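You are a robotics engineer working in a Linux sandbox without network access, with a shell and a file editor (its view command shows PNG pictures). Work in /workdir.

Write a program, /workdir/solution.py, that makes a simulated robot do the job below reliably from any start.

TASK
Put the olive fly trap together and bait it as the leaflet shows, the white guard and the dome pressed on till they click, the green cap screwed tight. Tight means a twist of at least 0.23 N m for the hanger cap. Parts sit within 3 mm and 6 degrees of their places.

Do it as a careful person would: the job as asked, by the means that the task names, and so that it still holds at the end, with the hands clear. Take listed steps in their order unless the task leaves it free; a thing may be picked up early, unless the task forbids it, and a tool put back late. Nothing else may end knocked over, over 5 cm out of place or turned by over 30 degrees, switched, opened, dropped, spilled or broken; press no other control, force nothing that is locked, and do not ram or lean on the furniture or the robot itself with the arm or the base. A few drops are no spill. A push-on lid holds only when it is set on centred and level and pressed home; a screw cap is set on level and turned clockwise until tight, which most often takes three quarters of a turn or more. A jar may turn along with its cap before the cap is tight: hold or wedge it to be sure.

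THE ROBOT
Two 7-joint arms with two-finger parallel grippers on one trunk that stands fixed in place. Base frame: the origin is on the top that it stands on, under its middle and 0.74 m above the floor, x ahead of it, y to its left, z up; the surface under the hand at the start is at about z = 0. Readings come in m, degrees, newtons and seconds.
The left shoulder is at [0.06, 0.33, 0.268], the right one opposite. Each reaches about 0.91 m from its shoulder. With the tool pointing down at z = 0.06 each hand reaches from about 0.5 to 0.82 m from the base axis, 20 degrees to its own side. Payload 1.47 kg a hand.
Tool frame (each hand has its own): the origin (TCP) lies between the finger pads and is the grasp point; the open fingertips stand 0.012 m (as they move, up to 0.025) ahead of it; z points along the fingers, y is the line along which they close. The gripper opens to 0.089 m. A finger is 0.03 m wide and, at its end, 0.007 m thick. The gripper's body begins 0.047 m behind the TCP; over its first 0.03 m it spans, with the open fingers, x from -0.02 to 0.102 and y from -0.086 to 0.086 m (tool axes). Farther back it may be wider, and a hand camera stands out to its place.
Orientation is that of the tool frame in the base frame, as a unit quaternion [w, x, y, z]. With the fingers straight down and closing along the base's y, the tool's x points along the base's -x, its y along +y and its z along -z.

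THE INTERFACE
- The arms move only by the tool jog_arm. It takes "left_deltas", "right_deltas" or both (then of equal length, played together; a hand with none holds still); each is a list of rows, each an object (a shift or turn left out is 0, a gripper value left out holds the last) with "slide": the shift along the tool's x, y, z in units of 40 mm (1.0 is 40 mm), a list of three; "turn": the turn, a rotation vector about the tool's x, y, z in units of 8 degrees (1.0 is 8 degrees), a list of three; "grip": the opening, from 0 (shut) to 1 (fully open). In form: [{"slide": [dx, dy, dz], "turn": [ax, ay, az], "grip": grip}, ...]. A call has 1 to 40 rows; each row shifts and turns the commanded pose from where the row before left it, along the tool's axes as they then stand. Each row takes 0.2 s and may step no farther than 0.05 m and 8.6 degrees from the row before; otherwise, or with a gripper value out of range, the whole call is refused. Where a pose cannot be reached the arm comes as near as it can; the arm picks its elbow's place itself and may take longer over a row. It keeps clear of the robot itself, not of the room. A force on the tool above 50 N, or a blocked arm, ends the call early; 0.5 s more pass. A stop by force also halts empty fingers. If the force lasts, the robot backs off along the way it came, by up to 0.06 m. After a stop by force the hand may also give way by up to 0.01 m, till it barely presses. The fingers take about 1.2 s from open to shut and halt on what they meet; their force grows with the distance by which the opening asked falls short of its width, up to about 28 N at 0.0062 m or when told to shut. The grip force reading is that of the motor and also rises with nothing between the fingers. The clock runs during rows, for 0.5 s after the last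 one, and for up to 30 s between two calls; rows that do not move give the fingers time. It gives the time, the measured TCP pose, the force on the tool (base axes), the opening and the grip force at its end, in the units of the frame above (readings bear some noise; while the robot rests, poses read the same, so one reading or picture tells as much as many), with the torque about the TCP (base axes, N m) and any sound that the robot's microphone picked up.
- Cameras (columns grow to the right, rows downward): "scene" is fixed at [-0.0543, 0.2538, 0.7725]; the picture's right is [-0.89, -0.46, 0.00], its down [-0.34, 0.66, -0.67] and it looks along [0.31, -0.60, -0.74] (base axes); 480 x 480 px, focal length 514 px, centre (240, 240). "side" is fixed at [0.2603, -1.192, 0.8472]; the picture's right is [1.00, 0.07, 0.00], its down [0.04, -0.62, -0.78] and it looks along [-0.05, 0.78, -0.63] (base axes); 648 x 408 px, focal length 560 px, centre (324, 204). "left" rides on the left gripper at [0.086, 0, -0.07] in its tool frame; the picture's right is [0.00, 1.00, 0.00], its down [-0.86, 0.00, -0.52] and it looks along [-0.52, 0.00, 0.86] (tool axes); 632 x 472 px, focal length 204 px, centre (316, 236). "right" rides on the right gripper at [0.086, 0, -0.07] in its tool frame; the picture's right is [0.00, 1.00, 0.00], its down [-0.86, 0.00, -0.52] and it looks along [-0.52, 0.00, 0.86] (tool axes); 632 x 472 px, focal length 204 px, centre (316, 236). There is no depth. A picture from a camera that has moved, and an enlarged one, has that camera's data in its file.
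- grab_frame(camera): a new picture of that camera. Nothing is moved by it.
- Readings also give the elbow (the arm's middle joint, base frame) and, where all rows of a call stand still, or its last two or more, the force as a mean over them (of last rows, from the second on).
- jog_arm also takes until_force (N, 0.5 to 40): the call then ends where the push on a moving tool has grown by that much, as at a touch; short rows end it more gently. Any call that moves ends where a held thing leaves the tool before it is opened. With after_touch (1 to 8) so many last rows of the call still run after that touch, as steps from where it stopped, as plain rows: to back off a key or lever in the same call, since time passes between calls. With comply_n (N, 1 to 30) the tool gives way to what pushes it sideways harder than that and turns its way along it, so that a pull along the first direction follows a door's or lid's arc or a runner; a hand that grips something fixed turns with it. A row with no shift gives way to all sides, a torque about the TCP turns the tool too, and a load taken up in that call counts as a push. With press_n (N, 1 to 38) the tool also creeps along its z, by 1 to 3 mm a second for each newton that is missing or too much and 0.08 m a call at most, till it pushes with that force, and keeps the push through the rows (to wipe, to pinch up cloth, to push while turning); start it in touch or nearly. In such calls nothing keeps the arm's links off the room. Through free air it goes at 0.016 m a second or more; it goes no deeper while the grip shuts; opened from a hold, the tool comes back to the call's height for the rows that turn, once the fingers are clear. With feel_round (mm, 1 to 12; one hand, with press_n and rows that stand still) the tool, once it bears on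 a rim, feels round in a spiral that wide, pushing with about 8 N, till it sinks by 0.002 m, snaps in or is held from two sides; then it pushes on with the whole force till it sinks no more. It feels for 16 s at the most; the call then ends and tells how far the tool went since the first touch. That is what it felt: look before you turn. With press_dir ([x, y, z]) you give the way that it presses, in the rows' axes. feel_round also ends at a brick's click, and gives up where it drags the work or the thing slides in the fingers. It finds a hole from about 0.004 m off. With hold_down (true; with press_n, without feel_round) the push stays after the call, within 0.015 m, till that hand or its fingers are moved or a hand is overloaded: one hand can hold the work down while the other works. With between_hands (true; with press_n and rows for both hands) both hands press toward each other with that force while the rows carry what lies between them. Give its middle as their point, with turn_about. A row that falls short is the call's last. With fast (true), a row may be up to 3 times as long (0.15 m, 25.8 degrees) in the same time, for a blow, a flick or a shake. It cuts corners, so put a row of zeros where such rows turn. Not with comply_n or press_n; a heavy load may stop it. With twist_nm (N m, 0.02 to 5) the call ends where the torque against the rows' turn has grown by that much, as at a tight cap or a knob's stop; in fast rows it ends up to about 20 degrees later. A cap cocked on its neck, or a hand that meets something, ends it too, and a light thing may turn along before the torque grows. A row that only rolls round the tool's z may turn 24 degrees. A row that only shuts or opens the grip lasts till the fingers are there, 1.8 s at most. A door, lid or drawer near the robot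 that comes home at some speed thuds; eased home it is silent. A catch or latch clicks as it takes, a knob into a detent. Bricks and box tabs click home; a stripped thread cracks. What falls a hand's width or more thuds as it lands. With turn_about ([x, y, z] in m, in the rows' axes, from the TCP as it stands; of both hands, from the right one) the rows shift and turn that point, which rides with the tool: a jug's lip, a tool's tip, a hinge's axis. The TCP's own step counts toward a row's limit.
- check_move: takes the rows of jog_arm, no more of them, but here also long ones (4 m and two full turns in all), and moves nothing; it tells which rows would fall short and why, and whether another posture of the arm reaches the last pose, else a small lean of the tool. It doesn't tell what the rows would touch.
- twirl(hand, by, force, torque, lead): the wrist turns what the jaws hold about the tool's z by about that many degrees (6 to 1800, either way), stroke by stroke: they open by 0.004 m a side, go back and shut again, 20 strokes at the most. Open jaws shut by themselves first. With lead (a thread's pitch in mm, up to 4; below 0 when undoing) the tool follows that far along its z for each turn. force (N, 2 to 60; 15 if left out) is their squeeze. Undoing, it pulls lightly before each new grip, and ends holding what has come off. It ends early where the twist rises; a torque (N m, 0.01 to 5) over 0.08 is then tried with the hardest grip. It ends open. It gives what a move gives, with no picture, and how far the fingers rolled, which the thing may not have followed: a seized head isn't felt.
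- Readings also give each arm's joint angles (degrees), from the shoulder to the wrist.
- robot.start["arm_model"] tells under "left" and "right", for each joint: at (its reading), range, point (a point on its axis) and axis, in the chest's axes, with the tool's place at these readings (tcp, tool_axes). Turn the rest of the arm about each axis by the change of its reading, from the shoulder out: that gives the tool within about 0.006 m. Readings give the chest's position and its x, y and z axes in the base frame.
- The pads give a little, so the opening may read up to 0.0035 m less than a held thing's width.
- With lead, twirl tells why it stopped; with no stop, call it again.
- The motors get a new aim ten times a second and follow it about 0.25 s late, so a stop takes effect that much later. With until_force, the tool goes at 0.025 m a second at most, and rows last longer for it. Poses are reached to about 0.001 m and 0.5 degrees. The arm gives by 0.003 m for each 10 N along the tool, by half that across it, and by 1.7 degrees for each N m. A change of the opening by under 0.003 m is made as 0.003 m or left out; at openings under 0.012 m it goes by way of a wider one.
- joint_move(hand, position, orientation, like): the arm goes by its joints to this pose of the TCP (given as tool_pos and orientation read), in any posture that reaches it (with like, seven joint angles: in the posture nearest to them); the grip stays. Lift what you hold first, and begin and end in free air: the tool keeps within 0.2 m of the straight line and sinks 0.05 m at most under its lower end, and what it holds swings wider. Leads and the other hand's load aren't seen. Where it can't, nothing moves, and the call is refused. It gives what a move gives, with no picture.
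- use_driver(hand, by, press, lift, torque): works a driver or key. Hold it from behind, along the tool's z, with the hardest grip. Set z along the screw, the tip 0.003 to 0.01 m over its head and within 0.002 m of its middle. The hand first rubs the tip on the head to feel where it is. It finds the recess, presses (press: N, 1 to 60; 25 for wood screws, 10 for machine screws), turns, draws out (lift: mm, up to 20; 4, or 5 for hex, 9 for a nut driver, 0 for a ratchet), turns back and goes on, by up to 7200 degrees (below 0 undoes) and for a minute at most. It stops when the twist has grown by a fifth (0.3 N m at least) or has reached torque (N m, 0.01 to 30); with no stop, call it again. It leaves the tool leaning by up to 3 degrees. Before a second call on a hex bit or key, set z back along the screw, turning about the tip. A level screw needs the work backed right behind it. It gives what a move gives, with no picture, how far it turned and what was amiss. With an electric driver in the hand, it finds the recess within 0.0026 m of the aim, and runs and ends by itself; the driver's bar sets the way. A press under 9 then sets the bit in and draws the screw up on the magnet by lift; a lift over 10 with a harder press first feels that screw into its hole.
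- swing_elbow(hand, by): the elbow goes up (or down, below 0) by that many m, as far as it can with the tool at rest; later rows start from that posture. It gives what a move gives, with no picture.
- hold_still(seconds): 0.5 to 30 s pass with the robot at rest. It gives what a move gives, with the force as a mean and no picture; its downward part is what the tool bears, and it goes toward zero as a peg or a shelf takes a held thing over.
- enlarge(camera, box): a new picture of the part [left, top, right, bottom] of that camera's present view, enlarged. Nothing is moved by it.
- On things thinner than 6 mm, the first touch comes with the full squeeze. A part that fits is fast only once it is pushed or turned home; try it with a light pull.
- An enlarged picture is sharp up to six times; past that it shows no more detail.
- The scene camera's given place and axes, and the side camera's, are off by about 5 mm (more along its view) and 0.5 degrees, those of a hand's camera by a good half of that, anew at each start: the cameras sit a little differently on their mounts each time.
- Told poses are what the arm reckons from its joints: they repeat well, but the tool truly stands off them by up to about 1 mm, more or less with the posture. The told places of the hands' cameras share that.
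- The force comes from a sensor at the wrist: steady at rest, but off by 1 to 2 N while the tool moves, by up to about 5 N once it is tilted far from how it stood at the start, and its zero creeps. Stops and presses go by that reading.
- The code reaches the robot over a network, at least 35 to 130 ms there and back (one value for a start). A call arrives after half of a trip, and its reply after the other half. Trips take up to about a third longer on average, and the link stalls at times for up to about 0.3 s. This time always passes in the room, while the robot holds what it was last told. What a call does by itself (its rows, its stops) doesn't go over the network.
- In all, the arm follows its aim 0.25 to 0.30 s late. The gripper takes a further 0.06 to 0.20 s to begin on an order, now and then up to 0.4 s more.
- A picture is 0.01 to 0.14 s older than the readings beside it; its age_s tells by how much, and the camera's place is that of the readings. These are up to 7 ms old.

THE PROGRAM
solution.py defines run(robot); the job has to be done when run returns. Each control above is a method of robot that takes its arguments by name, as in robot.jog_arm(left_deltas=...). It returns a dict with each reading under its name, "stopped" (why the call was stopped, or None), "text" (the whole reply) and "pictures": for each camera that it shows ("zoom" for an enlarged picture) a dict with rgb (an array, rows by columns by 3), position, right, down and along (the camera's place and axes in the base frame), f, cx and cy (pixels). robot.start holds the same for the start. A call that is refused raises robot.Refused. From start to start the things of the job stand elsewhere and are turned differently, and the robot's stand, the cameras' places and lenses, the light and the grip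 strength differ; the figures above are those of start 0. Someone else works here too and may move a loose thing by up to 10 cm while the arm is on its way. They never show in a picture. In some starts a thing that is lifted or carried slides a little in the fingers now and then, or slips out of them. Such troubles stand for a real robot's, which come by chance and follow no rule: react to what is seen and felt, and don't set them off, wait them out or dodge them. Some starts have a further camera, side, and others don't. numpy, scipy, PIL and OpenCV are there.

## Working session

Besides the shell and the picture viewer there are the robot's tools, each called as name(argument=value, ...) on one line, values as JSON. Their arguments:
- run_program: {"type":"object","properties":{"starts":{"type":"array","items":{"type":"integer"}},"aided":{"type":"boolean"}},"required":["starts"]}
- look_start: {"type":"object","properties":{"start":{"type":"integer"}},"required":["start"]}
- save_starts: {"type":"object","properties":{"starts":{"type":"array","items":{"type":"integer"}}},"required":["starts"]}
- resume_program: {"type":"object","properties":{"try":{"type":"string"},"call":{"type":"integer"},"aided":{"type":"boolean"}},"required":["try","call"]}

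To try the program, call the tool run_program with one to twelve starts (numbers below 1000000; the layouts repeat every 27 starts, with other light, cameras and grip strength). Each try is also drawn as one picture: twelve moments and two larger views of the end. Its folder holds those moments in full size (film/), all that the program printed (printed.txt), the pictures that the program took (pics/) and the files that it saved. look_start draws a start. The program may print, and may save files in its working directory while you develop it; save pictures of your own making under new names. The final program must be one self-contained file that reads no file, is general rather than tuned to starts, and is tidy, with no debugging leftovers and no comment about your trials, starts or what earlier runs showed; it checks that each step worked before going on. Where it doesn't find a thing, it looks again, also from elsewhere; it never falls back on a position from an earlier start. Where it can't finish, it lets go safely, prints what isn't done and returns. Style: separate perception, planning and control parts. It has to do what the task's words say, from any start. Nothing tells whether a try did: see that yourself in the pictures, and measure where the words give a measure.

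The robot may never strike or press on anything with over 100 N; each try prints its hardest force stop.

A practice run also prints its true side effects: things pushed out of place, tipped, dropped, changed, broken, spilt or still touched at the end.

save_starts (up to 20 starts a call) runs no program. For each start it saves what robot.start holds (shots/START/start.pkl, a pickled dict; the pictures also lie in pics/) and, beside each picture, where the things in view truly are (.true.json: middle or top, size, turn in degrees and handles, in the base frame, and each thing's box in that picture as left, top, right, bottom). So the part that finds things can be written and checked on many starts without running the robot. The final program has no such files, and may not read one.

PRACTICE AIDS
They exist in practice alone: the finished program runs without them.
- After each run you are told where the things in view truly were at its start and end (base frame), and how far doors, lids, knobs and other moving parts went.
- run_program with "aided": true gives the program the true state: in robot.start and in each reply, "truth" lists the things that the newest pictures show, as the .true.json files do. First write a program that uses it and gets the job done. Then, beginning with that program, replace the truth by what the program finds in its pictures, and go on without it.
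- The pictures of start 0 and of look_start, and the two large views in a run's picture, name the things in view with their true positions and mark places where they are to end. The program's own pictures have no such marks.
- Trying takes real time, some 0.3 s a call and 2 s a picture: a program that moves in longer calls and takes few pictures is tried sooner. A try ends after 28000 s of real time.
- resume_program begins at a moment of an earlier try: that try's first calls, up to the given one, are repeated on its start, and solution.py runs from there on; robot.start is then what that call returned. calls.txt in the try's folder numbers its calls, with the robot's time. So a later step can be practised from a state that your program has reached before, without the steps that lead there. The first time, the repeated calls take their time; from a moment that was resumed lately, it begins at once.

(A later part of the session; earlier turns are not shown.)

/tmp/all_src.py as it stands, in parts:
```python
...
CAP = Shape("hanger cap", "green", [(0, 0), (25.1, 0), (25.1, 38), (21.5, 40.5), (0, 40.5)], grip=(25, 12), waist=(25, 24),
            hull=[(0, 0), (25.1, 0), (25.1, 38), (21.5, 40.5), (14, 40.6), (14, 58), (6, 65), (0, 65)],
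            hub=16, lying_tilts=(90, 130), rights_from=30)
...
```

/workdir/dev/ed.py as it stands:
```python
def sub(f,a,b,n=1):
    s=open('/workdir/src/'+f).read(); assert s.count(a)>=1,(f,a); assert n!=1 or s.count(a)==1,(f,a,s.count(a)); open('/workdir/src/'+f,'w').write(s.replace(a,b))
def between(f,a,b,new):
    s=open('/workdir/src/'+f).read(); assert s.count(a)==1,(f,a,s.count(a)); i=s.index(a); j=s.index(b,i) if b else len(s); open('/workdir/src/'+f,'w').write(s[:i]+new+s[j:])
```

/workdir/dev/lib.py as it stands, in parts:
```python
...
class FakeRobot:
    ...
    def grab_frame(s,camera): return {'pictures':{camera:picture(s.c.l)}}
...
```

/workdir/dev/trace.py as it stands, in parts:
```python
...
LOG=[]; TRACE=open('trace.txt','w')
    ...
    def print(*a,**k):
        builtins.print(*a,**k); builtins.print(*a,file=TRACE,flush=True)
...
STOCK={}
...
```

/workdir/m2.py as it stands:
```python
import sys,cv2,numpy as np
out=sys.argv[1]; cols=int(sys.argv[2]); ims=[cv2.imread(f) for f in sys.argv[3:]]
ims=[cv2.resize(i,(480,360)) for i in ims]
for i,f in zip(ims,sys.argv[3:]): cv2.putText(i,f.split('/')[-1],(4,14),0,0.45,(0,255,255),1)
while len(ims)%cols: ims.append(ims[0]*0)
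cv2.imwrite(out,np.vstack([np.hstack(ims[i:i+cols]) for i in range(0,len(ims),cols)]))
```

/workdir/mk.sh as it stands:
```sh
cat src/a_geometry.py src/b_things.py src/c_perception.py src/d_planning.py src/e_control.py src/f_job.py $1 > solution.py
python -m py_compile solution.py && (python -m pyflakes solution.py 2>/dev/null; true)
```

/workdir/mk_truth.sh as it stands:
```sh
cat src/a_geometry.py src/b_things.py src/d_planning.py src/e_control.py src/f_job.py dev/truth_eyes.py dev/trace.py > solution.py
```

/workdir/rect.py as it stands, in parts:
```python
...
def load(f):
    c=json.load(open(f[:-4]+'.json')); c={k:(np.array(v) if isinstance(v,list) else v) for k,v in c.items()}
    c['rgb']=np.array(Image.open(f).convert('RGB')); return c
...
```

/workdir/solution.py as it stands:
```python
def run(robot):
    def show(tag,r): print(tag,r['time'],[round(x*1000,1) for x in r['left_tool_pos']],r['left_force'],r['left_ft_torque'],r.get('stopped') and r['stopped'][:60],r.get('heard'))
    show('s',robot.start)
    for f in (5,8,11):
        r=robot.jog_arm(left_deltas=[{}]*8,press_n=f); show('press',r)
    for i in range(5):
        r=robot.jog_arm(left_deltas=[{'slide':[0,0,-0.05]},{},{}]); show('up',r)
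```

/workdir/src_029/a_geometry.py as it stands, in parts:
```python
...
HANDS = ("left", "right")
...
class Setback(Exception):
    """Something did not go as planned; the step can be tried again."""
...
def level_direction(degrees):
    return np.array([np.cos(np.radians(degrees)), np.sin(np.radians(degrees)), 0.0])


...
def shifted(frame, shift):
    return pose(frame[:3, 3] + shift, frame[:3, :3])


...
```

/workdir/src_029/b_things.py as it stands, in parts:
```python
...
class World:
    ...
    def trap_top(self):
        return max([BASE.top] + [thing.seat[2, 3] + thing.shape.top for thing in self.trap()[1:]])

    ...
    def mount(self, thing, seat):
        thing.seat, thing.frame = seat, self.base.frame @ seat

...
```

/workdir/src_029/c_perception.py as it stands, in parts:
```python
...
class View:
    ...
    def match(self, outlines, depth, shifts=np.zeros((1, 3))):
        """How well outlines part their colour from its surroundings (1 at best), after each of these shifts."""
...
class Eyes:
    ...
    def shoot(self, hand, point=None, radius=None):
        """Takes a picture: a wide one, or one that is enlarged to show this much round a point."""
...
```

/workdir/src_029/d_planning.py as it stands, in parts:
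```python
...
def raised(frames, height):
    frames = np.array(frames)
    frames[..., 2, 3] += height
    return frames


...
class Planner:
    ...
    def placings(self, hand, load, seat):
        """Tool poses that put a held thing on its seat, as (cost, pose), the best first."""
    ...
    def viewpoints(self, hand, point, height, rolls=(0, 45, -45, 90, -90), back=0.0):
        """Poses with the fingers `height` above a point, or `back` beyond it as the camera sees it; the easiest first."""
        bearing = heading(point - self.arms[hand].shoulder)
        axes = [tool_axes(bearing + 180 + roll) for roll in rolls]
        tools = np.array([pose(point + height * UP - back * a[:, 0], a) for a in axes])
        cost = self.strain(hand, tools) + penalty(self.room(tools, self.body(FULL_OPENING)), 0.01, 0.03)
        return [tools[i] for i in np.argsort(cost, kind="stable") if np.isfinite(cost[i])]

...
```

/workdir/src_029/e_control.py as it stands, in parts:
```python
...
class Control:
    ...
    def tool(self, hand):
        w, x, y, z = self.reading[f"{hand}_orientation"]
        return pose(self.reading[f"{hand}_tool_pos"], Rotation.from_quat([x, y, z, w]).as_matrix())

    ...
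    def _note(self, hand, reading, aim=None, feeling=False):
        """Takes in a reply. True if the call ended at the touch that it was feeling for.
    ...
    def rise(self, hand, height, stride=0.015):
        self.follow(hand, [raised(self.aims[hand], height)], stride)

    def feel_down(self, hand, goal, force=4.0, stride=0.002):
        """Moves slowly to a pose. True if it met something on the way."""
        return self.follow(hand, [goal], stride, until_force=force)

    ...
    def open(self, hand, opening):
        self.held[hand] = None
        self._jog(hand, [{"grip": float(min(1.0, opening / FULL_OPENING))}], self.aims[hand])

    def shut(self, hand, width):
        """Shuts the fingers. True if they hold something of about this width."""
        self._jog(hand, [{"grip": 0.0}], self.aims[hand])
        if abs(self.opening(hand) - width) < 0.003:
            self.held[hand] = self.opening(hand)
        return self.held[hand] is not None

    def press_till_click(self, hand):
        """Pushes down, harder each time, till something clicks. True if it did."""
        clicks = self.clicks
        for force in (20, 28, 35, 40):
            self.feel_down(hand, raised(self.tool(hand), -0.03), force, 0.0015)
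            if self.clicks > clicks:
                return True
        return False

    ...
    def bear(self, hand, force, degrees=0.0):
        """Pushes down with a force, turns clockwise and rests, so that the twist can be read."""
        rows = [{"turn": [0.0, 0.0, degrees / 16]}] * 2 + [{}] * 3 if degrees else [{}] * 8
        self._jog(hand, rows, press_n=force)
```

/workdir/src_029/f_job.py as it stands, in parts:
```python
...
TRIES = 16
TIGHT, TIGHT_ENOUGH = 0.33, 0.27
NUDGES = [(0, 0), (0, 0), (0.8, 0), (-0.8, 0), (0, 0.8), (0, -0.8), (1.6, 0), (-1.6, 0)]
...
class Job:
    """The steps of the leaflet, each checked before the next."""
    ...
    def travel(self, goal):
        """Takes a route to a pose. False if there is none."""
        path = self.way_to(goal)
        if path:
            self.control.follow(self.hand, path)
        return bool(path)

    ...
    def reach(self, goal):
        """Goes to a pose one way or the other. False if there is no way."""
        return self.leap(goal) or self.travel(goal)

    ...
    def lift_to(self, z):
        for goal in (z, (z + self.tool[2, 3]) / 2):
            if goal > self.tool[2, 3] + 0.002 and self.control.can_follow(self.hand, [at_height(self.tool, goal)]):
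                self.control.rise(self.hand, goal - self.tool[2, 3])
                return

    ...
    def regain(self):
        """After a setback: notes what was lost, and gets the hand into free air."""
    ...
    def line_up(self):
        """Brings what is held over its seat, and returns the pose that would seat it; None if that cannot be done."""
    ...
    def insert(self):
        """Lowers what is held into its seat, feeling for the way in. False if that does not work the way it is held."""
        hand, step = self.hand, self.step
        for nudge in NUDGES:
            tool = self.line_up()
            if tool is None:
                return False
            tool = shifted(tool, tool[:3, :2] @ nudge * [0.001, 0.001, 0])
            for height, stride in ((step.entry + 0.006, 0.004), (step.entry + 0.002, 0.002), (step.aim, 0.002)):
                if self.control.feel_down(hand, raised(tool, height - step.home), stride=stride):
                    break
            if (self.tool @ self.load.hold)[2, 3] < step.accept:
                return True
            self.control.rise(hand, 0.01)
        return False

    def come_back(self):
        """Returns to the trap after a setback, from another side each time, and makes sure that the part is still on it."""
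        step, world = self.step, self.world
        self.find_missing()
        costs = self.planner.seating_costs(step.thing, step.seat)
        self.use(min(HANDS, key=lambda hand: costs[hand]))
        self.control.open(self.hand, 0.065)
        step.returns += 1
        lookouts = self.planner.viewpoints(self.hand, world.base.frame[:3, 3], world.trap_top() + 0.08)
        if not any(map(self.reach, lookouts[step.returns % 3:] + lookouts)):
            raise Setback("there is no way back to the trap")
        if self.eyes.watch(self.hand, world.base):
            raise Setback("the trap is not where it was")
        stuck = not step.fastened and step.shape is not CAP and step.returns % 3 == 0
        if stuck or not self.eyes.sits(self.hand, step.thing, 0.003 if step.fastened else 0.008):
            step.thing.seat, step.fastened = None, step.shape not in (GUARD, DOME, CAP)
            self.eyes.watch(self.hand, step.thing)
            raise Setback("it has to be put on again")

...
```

resume_program(try="029_start34", call=290)

```text
start 34: the program ran to its end; ended at 384 s after 8 calls; force stops 0; side effects: trap top is still touched; picture: runs/031_start34/film.png
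truly, at the start (base frame, m): fly trap base middle [0.155, -0.14, 0.021], turned 43.0 degrees; bait tablet middle [0.4, -0.019, 0.01], turned -114.0 degrees; bait tablet middle [0.334, -0.188, 0.01], turned -118.0 degrees; lure cage middle [0.197, 0.031, 0.024], turned -167.0 degrees; scent lure middle [0.132, -0.008, 0.026], turned -114.0 degrees; bee guard middle [0.369, -0.311, 0.007], turned -92.0 degrees; trap dome middle [0.207, -0.447, 0.054], turned -112.0 degrees; hanger cap middle [0.377, -0.538, 0.025], turned -77.0 degrees; fly trap leaflet middle [0.569, -0.264, 0.133], turned -82.0 degrees; right harvest box middle [0.59, -0.69, 0.038], turned -88.0 degrees; left harvest box middle [0.59, 0.19, 0.038], turned -92.0 degrees
truly, at the end (base frame, m): fly trap base middle [0.315, 0.173, 0.025], turned 43.0 degrees; bait tablet middle [0.344, 0.2, 0.018], turned -175.0 degrees; bait tablet middle [0.285, 0.145, 0.018], turned -104.0 degrees; lure cage middle [0.315, 0.172, 0.131], turned 176.0 degrees; bee guard middle [0.315, 0.173, 0.044], turned -32.0 degrees; trap dome middle [0.315, 0.173, 0.088], turned -22.0 degrees; hanger cap middle [0.315, 0.173, 0.168], turned 133.0 degrees; left harvest box middle [0.59, 0.19, 0.038], turned -92.0 degrees
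s 371.9 [315.4, 174.3, 167.9] [0.2, -0.5, -0.1] [0.03, -0.01, 0.02] stopped in row 7 (left hand): the force on the tool changed  None
press 374.1 [316.1, 173.8, 168.1] [-0.5, -0.9, 3.8] [0.02, 0.02, 0.02] None None
press 376.3 [316.0, 173.6, 168.0] [-0.1, 1.8, 7.8] [0.09, 0.09, 0.0] None None
press 378.5 [316.2, 173.6, 168.0] [-3.2, 1.1, 10.7] [0.05, 0.12, 0.01] None None
up 379.6 [316.2, 173.6, 168.0] [-1.3, -0.1, 6.3] [0.01, 0.08, 0.0] None None
up 380.8 [315.9, 173.5, 168.1] [0.8, 0.7, 4.0] [0.01, -0.01, 0.01] None None
up 382.0 [315.2, 174.3, 168.0] [0.2, -0.2, 0.3] [-0.06, -0.02, 0.02] None None
up 383.1 [315.1, 174.4, 169.7] [0.0, 0.1, -1.8] [-0.01, 0.01, 0.01] None None
up 384.3 [315.5, 173.9, 171.5] [-0.5, 0.2, -1.8] [-0.02, -0.07, 0.01] None None
```

```bash
cd /workdir && cat dev/ed.py; cat dev/lib.py; python - <<'E'
exec(open('dev/ed.py').read())
between('f_job.py','''            tool = shifted(tool, tool[:3, :2] @ nudge * [0.001, 0.001, 0])''','''    def come_back''','''            tool, weight = shifted(tool, tool[:3, :2] @ nudge * [0.001, 0.001, 0]), control.weigh(hand)
            for height, stride in ((step.entry + 0.006, 0.004), (step.entry + 0.002, 0.002), (step.aim, 0.002)):
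                if control.feel_down(hand, raised(tool, height - step.home), stride=stride):
                    break
            if not self.is_in():
                control.bear(hand, 5)
            if self.is_in():
                return True
            control.rise(hand, 0.012)
            if step.shape is CAP and control.weigh(hand) - weight > TRAP_WEIGHT / 2:
                return control.feel_down(hand, tool)
        return False

    def is_in(self):
        return (self.tool @ self.load.hold)[2, 3] < self.step.accept

''')
sub('f_job.py','''        """Lowers what is held into its seat, feeling for the way in. False if that does not work the way it is held."""
        hand, step = self.hand, self.step
''','''        """Lowers what is held into its seat, feeling for the way in. False if that does not work the way it is held.

        A cap with which the trap comes up has caught its thread, and is in as well.
        """
        hand, step, control = self.hand, self.step, self.control
''')
sub('f_job.py','TIGHT, TIGHT_ENOUGH = 0.33, 0.27','TIGHT, TIGHT_ENOUGH = 0.33, 0.27  # N m\nTRAP_WEIGHT = 1.6  # N')
sub('e_control.py','''    def press_till_click''','''    def weigh(self, hand):
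        """The weight that hangs on the hand, give or take the sensor's zero."""
        self._note(hand, self.robot.hold_still(seconds=1.0), self.aims[hand])
        return -self.reading[f"{hand}_force"][2]

    def press_till_click''')
E
grep -n -A28 "def insert" src/f_job.py
```

```text
def sub(f,a,b,n=1):
    s=open('/workdir/src/'+f).read(); assert s.count(a)>=1,(f,a); assert n!=1 or s.count(a)==1,(f,a,s.count(a)); open('/workdir/src/'+f,'w').write(s.replace(a,b))
def between(f,a,b,new):
    s=open('/workdir/src/'+f).read(); assert s.count(a)==1,(f,a,s.count(a)); i=s.index(a); j=s.index(b,i) if b else len(s); open('/workdir/src/'+f,'w').write(s[:i]+new+s[j:])
import sys,os,glob,pickle,time
sys.path.insert(0,'/workdir/dev')
from data import *
src=''.join(open(f'/workdir/src/{n}.py').read() for n in ('a_geometry','b_things','c_perception','d_planning','e_control','f_job') if os.path.exists(f'/workdir/src/{n}.py'))
open('/tmp/all_src.py','w').write(src)
exec(compile(src,'/tmp/all_src.py','exec'))
RUNS=sorted((os.path.basename(os.path.dirname(p)) for p in glob.glob('/workdir/runs/02[13]*/log.pkl')),key=lambda r:int(r.split('start')[1]))
SHAPES={'fly trap base':BASE,'bait tablet':TABLET,'bee guard':GUARD,'trap dome':DOME,'lure cage':CAGE,'scent lure':LURE,'hanger cap':CAP}
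def true_frame(t):
    shape=SHAPES[t['name']]; c=np.array(t['centre'],float)
    if t['tilt']<8: return pose([c[0],c[1],t['foot_top_z'][0]],turn(UP,t['yaw']))
    a=level_direction(t['yaw'])
    return shape.resting(c-a*(0.011 if shape is CAP else 0),a)
def picture(l): return dict(l['pic'],rgb=rgb(l))
def arms_of(start):
    chest=pose(start["chest position"],np.array(start["chest axes"]).T)
    return {hand:Arm(start["arm_model"][hand],chest) for hand in HANDS}
def greys(d):
    rng=np.random.default_rng(0); grey={}
    for l in d['log']:
        if l['tag']!='survey': continue
        p=l['pic']; im=rgb(l); R=np.column_stack([p['right'],p['down'],p['along']])
        X=np.column_stack([rng.uniform(.15,.42,3000),rng.uniform(-.4,.4,3000),np.zeros(3000)]); q=(X-p['position'])@R
        uv=np.column_stack([p['cx']+p['f']*q[:,0]/q[:,2],p['cy']+p['f']*q[:,1]/q[:,2]])
        ok=(q[:,2]>0)&(uv[:,0]>0)&(uv[:,0]<631)&(uv[:,1]>0)&(uv[:,1]<260)
        grey.setdefault(l['hand'],[]).append(im[uv[ok,1].astype(int),uv[ok,0].astype(int)])
    return {h:np.median(np.vstack(v),0) for h,v in grey.items()}
def draw(view,im,outlines,col=(255,0,255),r=1):
    for o in outlines:
        for p in view.pixels(o.points): cv2.circle(im,tuple((p*16).round().astype(int).tolist()),r*12,col,-1,cv2.LINE_AA,4)
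    return im
def label(im,text,y=24):
    cv2.putText(im,text,(5,y),0,.7,(0,0,0),4); cv2.putText(im,text,(5,y),0,.7,(255,255,0),2); return im
class FakeControl:
    def __init__(s): s.l=None
    def tool(s,h): return s.l['tools'][h]
    def opening(s,h): return s.l['openings'][h]
    def joints(s,h): return s.l['joints'][h]
class FakeRobot:
    def __init__(s,c,d):
        s.c=c; s.start={'pictures':{h:picture(next(l for l in d['log'] if l['hand']==h and l['tag']=='survey')) for h in HANDS}}
    def grab_frame(s,camera): return {'pictures':{camera:picture(s.c.l)}}
    def enlarge(s,camera,box): return {'pictures':{'zoom':picture(s.c.l)}}
def setup(run,stock=True):
    d=load(run); arms=arms_of(d['start']); c=FakeControl(); c.l=d['log'][0]; w=World(); e=Eyes(FakeRobot(c,d),c,arms,w)
    shots=[]
    for l in d['log']:
        if l['tag']=='survey': c.l=l; shots.append(e.shoot(l['hand']))
    f=f'/tmp/stock_{run}.pkl'
    if stock or not os.path.exists(f):
        e.take_stock(shots); pickle.dump((e.table_colours,e.mounts,w.leaflet_front,w.box_front),open(f,'wb'))
    else: e.table_colours,e.mounts,w.leaflet_front,w.box_front=pickle.load(open(f,'rb'))
    return d,c,w,e,shots
def compare(th,truth):
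    c=[t for t in truth if SHAPES.get(t['name']) is th.shape]
    if not c: return 'not in truth' if th.frame is not None else None
    if th.frame is None: return 'MISSING'
    mid=carry(th.frame,[0,0,th.shape.top/2]); t=min(c,key=lambda t:np.linalg.norm(t['centre']-mid))
    s='%.1f'%(np.linalg.norm((t['centre']-mid)[:2])*1000)
    if min(abs(th.tilt-t['tilt']),abs(180-th.tilt-t['tilt']))>20: s+=' TILT(%d/%d)'%(th.tilt,t['tilt'])
    elif th.shape is BASE: s+=' y%.1f'%wrap(heading(th.frame[:3,0])-t['yaw'],180)
    elif th.shape is CAP and t['tilt']>45: s+=' h%.0f'%wrap(heading(th.frame[:3,2])-t['yaw'])
    return s
402:    def insert(self):
403-        """Lowers what is held into its seat, feeling for the way in. False if that does not work the way it is held.
404-
405-        A cap with which the trap comes up has caught its thread, and is in as well.
406-        """
407-        hand, step, control = self.hand, self.step, self.control
408-        for nudge in NUDGES:
409-            tool = self.line_up()
410-            if tool is None:
411-                return False
412-            tool, weight = shifted(tool, tool[:3, :2] @ nudge * [0.001, 0.001, 0]), control.weigh(hand)
413-            for height, stride in ((step.entry + 0.006, 0.004), (step.entry + 0.002, 0.002), (step.aim, 0.002)):
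414-                if control.feel_down(hand, raised(tool, height - step.home), stride=stride):
415-                    break
416-            if not self.is_in():
417-                control.bear(hand, 5)
418-            if self.is_in():
419-                return True
420-            control.rise(hand, 0.012)
421-            if step.shape is CAP and control.weigh(hand) - weight > TRAP_WEIGHT / 2:
422-                return control.feel_down(hand, tool)
423-        return False
424-
425-    def is_in(self):
426-        return (self.tool @ self.load.hold)[2, 3] < self.step.accept
427-
428-    def come_back(self):
429-        """Returns to the trap after a setback, from another side each time, and makes sure that the part is still on it."""
430-        step, world = self.step, self.world
```

```bash
cd /workdir && cat > dev/drop.py <<'E'


def run(robot):
    import time; t=time.time()
    d=pickle.load(open('/workdir/runs/%s/log.pkl'%CFG['run'],'rb')) if CFG.get('blob') is None else pickle.loads(CFG['blob'])
    start=dict(d['start']); start.update({k:v for k,v in robot.hold_still(seconds=0.5).items() if k!='pictures'})
    start['pictures']={h:robot.grab_frame(camera=h)['pictures'][h] for h in HANDS}
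    class P:
        def __getattr__(s,k):
            f=getattr(robot,k)
            if k not in('grab_frame','enlarge'): return f
            def g(**kw):
                r=f(**kw); TRUTH[len(LOG)]=r.get('truth'); return r
            return g
    TRUTH={}; p=P(); p.start=start
    job=Job(p); w=job.world; S=d['stock']; l=d['entry']
    job.eyes.table_colours,job.eyes.mounts,w.leaflet_front,w.box_front=S['colours'],S['mounts'],S['leaflet'],S['boxes']; STOCK.update(S)
    for th,f,s in zip(w.things,l['after']['frames'],l['after']['seats']): th.frame,th.seat=f,s
    job.hand=l['hand']; job.steps=job.steps[CFG['step']:CFG['step']+CFG.get('count',1)]
    drops=list(CFG['drops']); line_up=Job.line_up
    def hooked(s):
        if drops and s.load.thing is s.step.thing and s.planner.placings(s.hand,s.load,s.step.seat):
            dist,bearing=drops.pop(0); step=s.step
            for _,tool in s.planner.placings(s.hand,s.load,step.seat):
                goal=shifted(raised(tool,w.trap_top()+0.018-step.home),dist/1000*level_direction(bearing))
                if s.travel(goal): break
            print('=== FORCED DROP',step.shape.name,dist,bearing,'time',s.control.reading['time'])
            s.control.open(s.hand,s.load.width+0.006); s.control.robot.hold_still(seconds=1.0); s.control.rise(s.hand,0.03); s.control.shut(s.hand,1.0)
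            step.tried.clear(); step.returns=0
            raise Setback('it slipped out of the fingers')
        return line_up(s)
    Job.line_up=hooked
    global TRIES
    TRIES=CFG.get('tries',6)+3*len(drops)
    job.survey=lambda: True
    try:
        if CFG.get('only'):
            try: job.mount()
            except Setback as e: print(e); job.regain()
            job.lift_to(0.27); place=job.step.thing.last_place*[1,1,0]
            for tool in job.planner.viewpoints(job.hand,place,0.27,back=0.03)[:3]:
                if job.reach(tool): job.eyes.shoot(job.hand); job.eyes.shoot(job.hand,place+[0,0,0.04],job.step.shape.extent+0.04)
            print([x for x in TRUTH[len(LOG)-1] or [] if job.step.shape.name in x['name'] or 'base' in x['name']])
        else: job.run()
    finally:
        pickle.dump(dict(log=LOG,stock=STOCK,truth=TRUTH,start={k:v for k,v in start.items() if k!='pictures'}),open('log.pkl','wb')); print('real',round(time.time()-t),'cpu',round(time.process_time()),'pictures',len(LOG))
E
cat > mkdrop.py <<'E'
"""mkdrop.py RUN STEP 'drops' [key=value ...]: builds solution.py for a resume with forced drops and prints the call to resume at."""
import sys,pickle,os,re
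run,step,drops=sys.argv[1],int(sys.argv[2]),eval(sys.argv[3]); extra={k:eval(v) for k,v in(a.split('=') for a in sys.argv[4:])}
d=pickle.load(open(f'runs/{run}/log.pkl','rb')); order=[6,7,5,1,3,4,2]
if step: l=next(l for l in d['log'] if l['tag']=='sits' and l['thing']==order[step-1] and l['result'])
else: l=dict([l for l in d['log'] if l['tag']=='survey'][-1],after=d['stock']['after'])
blob=pickle.dumps(dict(start=d['start'],stock=d['stock'],entry=dict(after=l['after'],hand=l['hand'])))
calls=[re.match(r'(\d+) ([\d.]+) s (\w+)',x).groups() for x in open(f'runs/{run}/calls.txt')]
call=max(int(n) for n,t,k in calls if float(t)<=l['time']+0.06 and k in('jog_arm','joint_move'))
open('/tmp/cfg.py','w').write('\n\nCFG=%r\n'%dict(run=run,step=step,drops=drops,blob=blob,**extra))
os.system('sh mk.sh "dev/trace.py /tmp/cfg.py dev/drop.py"'); print(run,'call',call)
E
python mkdrop.py 029_start32 3 '[(35,200)]' only=1
```

```text
029_start32 call 103
```

resume_program(try="029_start32", call=103, aided=true)

```text
start 32: the program ran to its end; ended at 184 s after 38 calls; force stops 0; side effects: none; picture: runs/032_start32/film.png
truly, at the start (base frame, m): fly trap base middle [0.189, 0.013, 0.021], turned 173.0 degrees; bait tablet middle [0.179, 0.145, 0.01], turned 30.0 degrees; bait tablet middle [0.419, 0.224, 0.01], turned -7.0 degrees; lure cage middle [0.229, 0.317, 0.024], turned 8.0 degrees; scent lure middle [0.308, 0.187, 0.026], turned -68.0 degrees; bee guard middle [0.381, 0.064, 0.007], turned 107.0 degrees; trap dome middle [0.295, -0.208, 0.054], turned 154.0 degrees; hanger cap middle [0.258, -0.379, 0.025], turned -148.0 degrees; fly trap leaflet middle [0.598, -0.001, 0.133], turned -94.0 degrees; left harvest box middle [0.59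, 0.44, 0.038], turned -92.0 degrees; right harvest box middle [0.59, -0.44, 0.038], turned -88.0 degrees
truly, at the end (base frame, m): fly trap base middle [0.189, 0.017, 0.021], turned 173.0 degrees; bait tablet middle [0.148, 0.022, 0.014], turned 8.0 degrees; bait tablet middle [0.229, 0.012, 0.014], turned -105.0 degrees; lure cage middle [0.229, 0.317, 0.024], turned 8.0 degrees; scent lure middle [0.308, 0.187, 0.026], turned -68.0 degrees; bee guard middle [0.189, 0.017, 0.04], turned 152.0 degrees; trap dome middle [0.151, -0.002, 0.078], turned -177.0 degrees; hanger cap middle [0.258, -0.379, 0.025], turned -148.0 degrees
=== FORCED DROP dome 35 200 time 169.0
it slipped out of the fingers
[{'name': 'fly trap base', 'centre': [0.189, 0.017, 0.021], 'size': [0.126, 0.126, 0.042], 'yaw': 173.0, 'tilt': 0, 'foot_top_z': [0.0, 0.042]}, {'name': 'trap dome', 'centre': [0.151, -0.002, 0.078], 'size': [0.136, 0.136, 0.108], 'yaw': -177.0, 'tilt': 25, 'foot_top_z': [-0.009, 0.165]}]
real 36 cpu 1 pictures 9
```

```bash
cd /workdir/runs/032_start32/pics; python /workdir/m2.py /workdir/v/a.png 3 $(ls *.png | tail -6)
```

```text
(no output)
```

View /workdir/v/a.png

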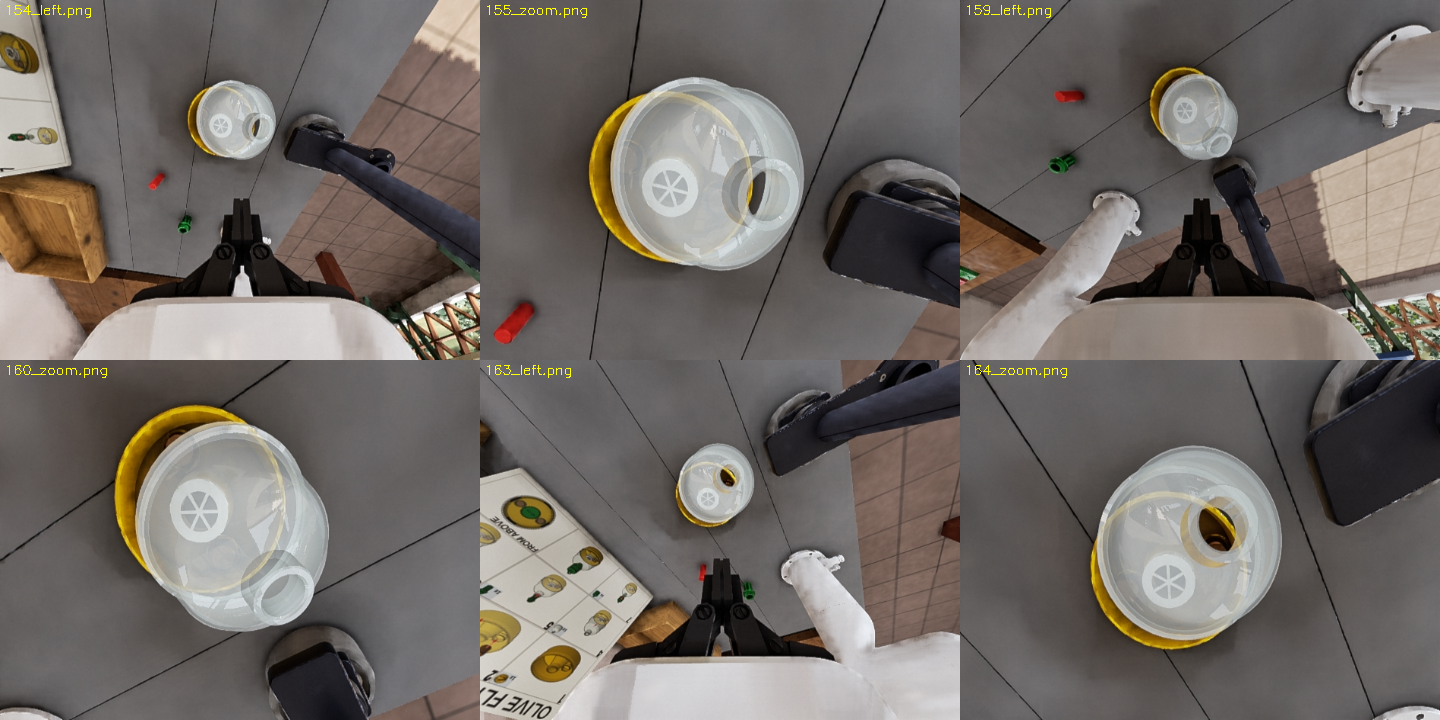

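```bash
cd /workdir; python mkdrop.py 029_start32 3 '[(12,300)]' only=1
```

```text
029_start32 call 103
```

resume_program(try="029_start32", call=103, aided=true)

```text
start 32: the program ran to its end; ended at 183 s after 38 calls; force stops 0; side effects: none; picture: runs/033_start32/film.png
truly, at the start (base frame, m): fly trap base middle [0.189, 0.013, 0.021], turned 173.0 degrees; bait tablet middle [0.179, 0.145, 0.01], turned 30.0 degrees; bait tablet middle [0.419, 0.224, 0.01], turned -7.0 degrees; lure cage middle [0.229, 0.317, 0.024], turned 8.0 degrees; scent lure middle [0.308, 0.187, 0.026], turned -68.0 degrees; bee guard middle [0.381, 0.064, 0.007], turned 107.0 degrees; trap dome middle [0.295, -0.208, 0.054], turned 154.0 degrees; hanger cap middle [0.258, -0.379, 0.025], turned -148.0 degrees; fly trap leaflet middle [0.598, -0.001, 0.133], turned -94.0 degrees; left harvest box middle [0.59, 0.44, 0.038], turned -92.0 degrees; right harvest box middle [0.59, -0.44, 0.038], turned -88.0 degrees
truly, at the end (base frame, m): fly trap base middle [0.188, 0.018, 0.021], turned 173.0 degrees; bait tablet middle [0.148, 0.022, 0.014], turned 8.0 degrees; bait tablet middle [0.228, 0.012, 0.014], turned -105.0 degrees; lure cage middle [0.229, 0.317, 0.024], turned 8.0 degrees; scent lure middle [0.308, 0.187, 0.026], turned -68.0 degrees; bee guard middle [0.188, 0.018, 0.04], turned 152.0 degrees; trap dome middle [0.22, -0.01, 0.078], turned -172.0 degrees; hanger cap middle [0.258, -0.379, 0.025], turned -148.0 degrees; fly trap leaflet middle [0.598, -0.001, 0.133], turned -94.0 degrees
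=== FORCED DROP dome 12 300 time 168.9
it slipped out of the fingers
[{'name': 'fly trap base', 'centre': [0.188, 0.018, 0.021], 'size': [0.126, 0.126, 0.042], 'yaw': 173.0, 'tilt': 0, 'foot_top_z': [0.0, 0.042]}, {'name': 'trap dome', 'centre': [0.22, -0.01, 0.078], 'size': [0.136, 0.136, 0.108], 'yaw': -172.0, 'tilt': 26, 'foot_top_z': [-0.012, 0.169]}]
real 35 cpu 1 pictures 9
```

```bash
cd /workdir; python mkdrop.py 029_start32 3 '[(85,300)]' only=1
```

```text
029_start32 call 103
```

resume_program(try="029_start32", call=103, aided=true)

```text
start 32: the program ran to its end; ended at 184 s after 38 calls; force stops 0; side effects: none; picture: runs/034_start32/film.png
truly, at the start (base frame, m): fly trap base middle [0.189, 0.013, 0.021], turned 173.0 degrees; bait tablet middle [0.179, 0.145, 0.01], turned 30.0 degrees; bait tablet middle [0.419, 0.224, 0.01], turned -7.0 degrees; lure cage middle [0.229, 0.317, 0.024], turned 8.0 degrees; scent lure middle [0.308, 0.187, 0.026], turned -68.0 degrees; bee guard middle [0.381, 0.064, 0.007], turned 107.0 degrees; trap dome middle [0.295, -0.208, 0.054], turned 154.0 degrees; hanger cap middle [0.258, -0.379, 0.025], turned -148.0 degrees; fly trap leaflet middle [0.598, -0.001, 0.133], turned -94.0 degrees; left harvest box middle [0.59, 0.44, 0.038], turned -92.0 degrees; right harvest box middle [0.59, -0.44, 0.038], turned -88.0 degrees
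truly, at the end (base frame, m): fly trap base middle [0.188, 0.018, 0.021], turned 173.0 degrees; bait tablet middle [0.148, 0.022, 0.014], turned 8.0 degrees; bait tablet middle [0.229, 0.012, 0.014], turned -105.0 degrees; lure cage middle [0.229, 0.317, 0.024], turned 8.0 degrees; scent lure middle [0.308, 0.187, 0.026], turned -68.0 degrees; bee guard middle [0.188, 0.018, 0.04], turned 152.0 degrees; trap dome middle [0.219, -0.033, 0.077], turned -171.0 degrees; hanger cap middle [0.258, -0.379, 0.025], turned -148.0 degrees; fly trap leaflet middle [0.598, -0.001, 0.133], turned -94.0 degrees
=== FORCED DROP dome 85 300 time 169.8
it slipped out of the fingers
[{'name': 'fly trap base', 'centre': [0.188, 0.018, 0.021], 'size': [0.126, 0.126, 0.042], 'yaw': 173.0, 'tilt': 0, 'foot_top_z': [0.0, 0.042]}, {'name': 'trap dome', 'centre': [0.219, -0.033, 0.077], 'size': [0.136, 0.136, 0.108], 'yaw': -171.0, 'tilt': 24, 'foot_top_z': [-0.009, 0.162]}]
real 35 cpu 1 pictures 9
```

```bash
cd /workdir; python mkdrop.py 029_start32 2 '[(40,80)]' only=1
```

```text
029_start32 call 71
```

resume_program(try="029_start32", call=71, aided=true)

```text
start 32: the program ran to its end; ended at 147 s after 41 calls; force stops 0; side effects: none; picture: runs/035_start32/film.png
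truly, at the start (base frame, m): fly trap base middle [0.189, 0.013, 0.021], turned 173.0 degrees; bait tablet middle [0.179, 0.145, 0.01], turned 30.0 degrees; bait tablet middle [0.419, 0.224, 0.01], turned -7.0 degrees; lure cage middle [0.229, 0.317, 0.024], turned 8.0 degrees; scent lure middle [0.308, 0.187, 0.026], turned -68.0 degrees; bee guard middle [0.381, 0.064, 0.007], turned 107.0 degrees; trap dome middle [0.295, -0.208, 0.054], turned 154.0 degrees; hanger cap middle [0.258, -0.379, 0.025], turned -148.0 degrees; fly trap leaflet middle [0.598, -0.001, 0.133], turned -94.0 degrees; left harvest box middle [0.59, 0.44, 0.038], turned -92.0 degrees; right harvest box middle [0.59, -0.44, 0.038], turned -88.0 degrees
truly, at the end (base frame, m): fly trap base middle [0.188, 0.013, 0.021], turned 173.0 degrees; bait tablet middle [0.147, 0.018, 0.014], turned 9.0 degrees; bait tablet middle [0.229, 0.009, 0.014], turned -105.0 degrees; lure cage middle [0.229, 0.317, 0.024], turned 8.0 degrees; scent lure middle [0.308, 0.187, 0.026], turned -68.0 degrees; bee guard middle [0.196, 0.054, 0.025], turned 120.0 degrees; trap dome middle [0.295, -0.208, 0.054], turned 154.0 degrees; hanger cap middle [0.258, -0.379, 0.025], turned -148.0 degrees
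=== FORCED DROP bee guard 40 80 time 128.1
it slipped out of the fingers
[{'name': 'fly trap base', 'centre': [0.188, 0.013, 0.021], 'size': [0.126, 0.126, 0.042], 'yaw': 173.0, 'tilt': 0, 'foot_top_z': [0.0, 0.042]}, {'name': 'bee guard', 'centre': [0.196, 0.054, 0.025], 'size': [0.042, 0.042, 0.014], 'yaw': 120.0, 'tilt': 53, 'foot_top_z': [-0.003, 0.052]}]
real 35 cpu 1 pictures 9
```

```bash
cd /workdir; python mkdrop.py 029_start32 2 '[(25,10)]' only=1
```

```text
029_start32 call 71
```

resume_program(try="029_start32", call=71, aided=true)

```text
start 32: the program ran to its end; ended at 149 s after 42 calls; force stops 0; side effects: none; picture: runs/036_start32/film.png
truly, at the start (base frame, m): fly trap base middle [0.189, 0.013, 0.021], turned 173.0 degrees; bait tablet middle [0.179, 0.145, 0.01], turned 30.0 degrees; bait tablet middle [0.419, 0.224, 0.01], turned -7.0 degrees; lure cage middle [0.229, 0.317, 0.024], turned 8.0 degrees; scent lure middle [0.308, 0.187, 0.026], turned -68.0 degrees; bee guard middle [0.381, 0.064, 0.007], turned 107.0 degrees; trap dome middle [0.295, -0.208, 0.054], turned 154.0 degrees; hanger cap middle [0.258, -0.379, 0.025], turned -148.0 degrees; fly trap leaflet middle [0.598, -0.001, 0.133], turned -94.0 degrees; left harvest box middle [0.59, 0.44, 0.038], turned -92.0 degrees; right harvest box middle [0.59, -0.44, 0.038], turned -88.0 degrees
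truly, at the end (base frame, m): fly trap base middle [0.188, 0.014, 0.021], turned 173.0 degrees; bait tablet middle [0.147, 0.018, 0.014], turned 9.0 degrees; bait tablet middle [0.229, 0.009, 0.014], turned -105.0 degrees; lure cage middle [0.229, 0.317, 0.024], turned 8.0 degrees; scent lure middle [0.308, 0.187, 0.026], turned -68.0 degrees; bee guard middle [0.186, 0.06, 0.026], turned -42.0 degrees; trap dome middle [0.295, -0.208, 0.054], turned 154.0 degrees; hanger cap middle [0.258, -0.379, 0.025], turned -148.0 degrees; fly trap leaflet middle [0.598, -0.001, 0.133], turned -94.0 degrees
=== FORCED DROP bee guard 25 10 time 128.7
it slipped out of the fingers
[{'name': 'fly trap base', 'centre': [0.188, 0.014, 0.021], 'size': [0.126, 0.126, 0.042], 'yaw': 173.0, 'tilt': 0, 'foot_top_z': [0.0, 0.042]}, {'name': 'bee guard', 'centre': [0.186, 0.06, 0.026], 'size': [0.042, 0.042, 0.014], 'yaw': -42.0, 'tilt': 111, 'foot_top_z': [-0.002, 0.055]}]
real 37 cpu 1 pictures 9
```

```bash
cd /workdir; python mkdrop.py 029_start32 2 '[(58,310)]' only=1
```

```text
029_start32 call 71
```

resume_program(try="029_start32", call=71, aided=true)

```text
start 32: the program ran to its end; ended at 148 s after 40 calls; force stops 0; side effects: none; picture: runs/037_start32/film.png
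truly, at the start (base frame, m): fly trap base middle [0.189, 0.013, 0.021], turned 173.0 degrees; bait tablet middle [0.179, 0.145, 0.01], turned 30.0 degrees; bait tablet middle [0.419, 0.224, 0.01], turned -7.0 degrees; lure cage middle [0.229, 0.317, 0.024], turned 8.0 degrees; scent lure middle [0.308, 0.187, 0.026], turned -68.0 degrees; bee guard middle [0.381, 0.064, 0.007], turned 107.0 degrees; trap dome middle [0.295, -0.208, 0.054], turned 154.0 degrees; hanger cap middle [0.258, -0.379, 0.025], turned -148.0 degrees; fly trap leaflet middle [0.598, -0.001, 0.133], turned -94.0 degrees; left harvest box middle [0.59, 0.44, 0.038], turned -92.0 degrees; right harvest box middle [0.59, -0.44, 0.038], turned -88.0 degrees
truly, at the end (base frame, m): fly trap base middle [0.188, 0.014, 0.021], turned 173.0 degrees; bait tablet middle [0.147, 0.018, 0.014], turned 9.0 degrees; bait tablet middle [0.228, 0.01, 0.014], turned -106.0 degrees; lure cage middle [0.229, 0.317, 0.024], turned 8.0 degrees; scent lure middle [0.308, 0.187, 0.026], turned -68.0 degrees; bee guard middle [0.193, -0.016, 0.026], turned -150.0 degrees; trap dome middle [0.295, -0.208, 0.054], turned 154.0 degrees; hanger cap middle [0.258, -0.379, 0.025], turned -148.0 degrees; fly trap leaflet middle [0.598, -0.001, 0.133], turned -94.0 degrees
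=== FORCED DROP bee guard 58 310 time 129.4
it slipped out of the fingers
[{'name': 'fly trap base', 'centre': [0.188, 0.014, 0.021], 'size': [0.126, 0.126, 0.042], 'yaw': 173.0, 'tilt': 0, 'foot_top_z': [0.0, 0.042]}, {'name': 'bee guard', 'centre': [0.193, -0.016, 0.026], 'size': [0.042, 0.042, 0.014], 'yaw': -150.0, 'tilt': 111, 'foot_top_z': [-0.004, 0.056]}]
real 37 cpu 1 pictures 9
```

```bash
cd /workdir; python mkdrop.py 029_start32 2 '[(72,60)]' only=1
```

```text
029_start32 call 71
```

resume_program(try="029_start32", call=71, aided=true)

```text
start 32: the program ran to its end; ended at 139 s after 37 calls; force stops 0; side effects: none; picture: runs/038_start32/film.png
truly, at the start (base frame, m): fly trap base middle [0.189, 0.013, 0.021], turned 173.0 degrees; bait tablet middle [0.179, 0.145, 0.01], turned 30.0 degrees; bait tablet middle [0.419, 0.224, 0.01], turned -7.0 degrees; lure cage middle [0.229, 0.317, 0.024], turned 8.0 degrees; scent lure middle [0.308, 0.187, 0.026], turned -68.0 degrees; bee guard middle [0.381, 0.064, 0.007], turned 107.0 degrees; trap dome middle [0.295, -0.208, 0.054], turned 154.0 degrees; hanger cap middle [0.258, -0.379, 0.025], turned -148.0 degrees; fly trap leaflet middle [0.598, -0.001, 0.133], turned -94.0 degrees; left harvest box middle [0.59, 0.44, 0.038], turned -92.0 degrees; right harvest box middle [0.59, -0.44, 0.038], turned -88.0 degrees
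truly, at the end (base frame, m): fly trap base middle [0.188, 0.014, 0.021], turned 173.0 degrees; bait tablet middle [0.147, 0.018, 0.014], turned 9.0 degrees; bait tablet middle [0.229, 0.009, 0.014], turned -105.0 degrees; lure cage middle [0.229, 0.317, 0.024], turned 8.0 degrees; scent lure middle [0.308, 0.187, 0.026], turned -68.0 degrees; bee guard middle [0.384, 0.062, 0.007], turned 111.0 degrees; trap dome middle [0.295, -0.208, 0.054], turned 154.0 degrees; hanger cap middle [0.258, -0.379, 0.025], turned -148.0 degrees; fly trap leaflet middle [0.598, -0.001, 0.133], turned -94.0 degrees
it slipped out of the fingers
[{'name': 'fly trap base', 'centre': [0.188, 0.014, 0.021], 'size': [0.126, 0.126, 0.042], 'yaw': 173.0, 'tilt': 0, 'foot_top_z': [0.0, 0.042]}, {'name': 'bee guard', 'centre': [0.384, 0.062, 0.007], 'size': [0.042, 0.042, 0.014], 'yaw': 111.0, 'tilt': 0, 'foot_top_z': [0.0, 0.014]}]
real 29 cpu 1 pictures 9
```

```bash
cd /workdir/runs; python /workdir/m2.py /workdir/v/a.png 4 $(for r in 035 036 037 038; do ls ${r}_start32/pics/*zoom.png | tail -3 | sed -n '1p;3p'; done)
```

```text
(no output)
```

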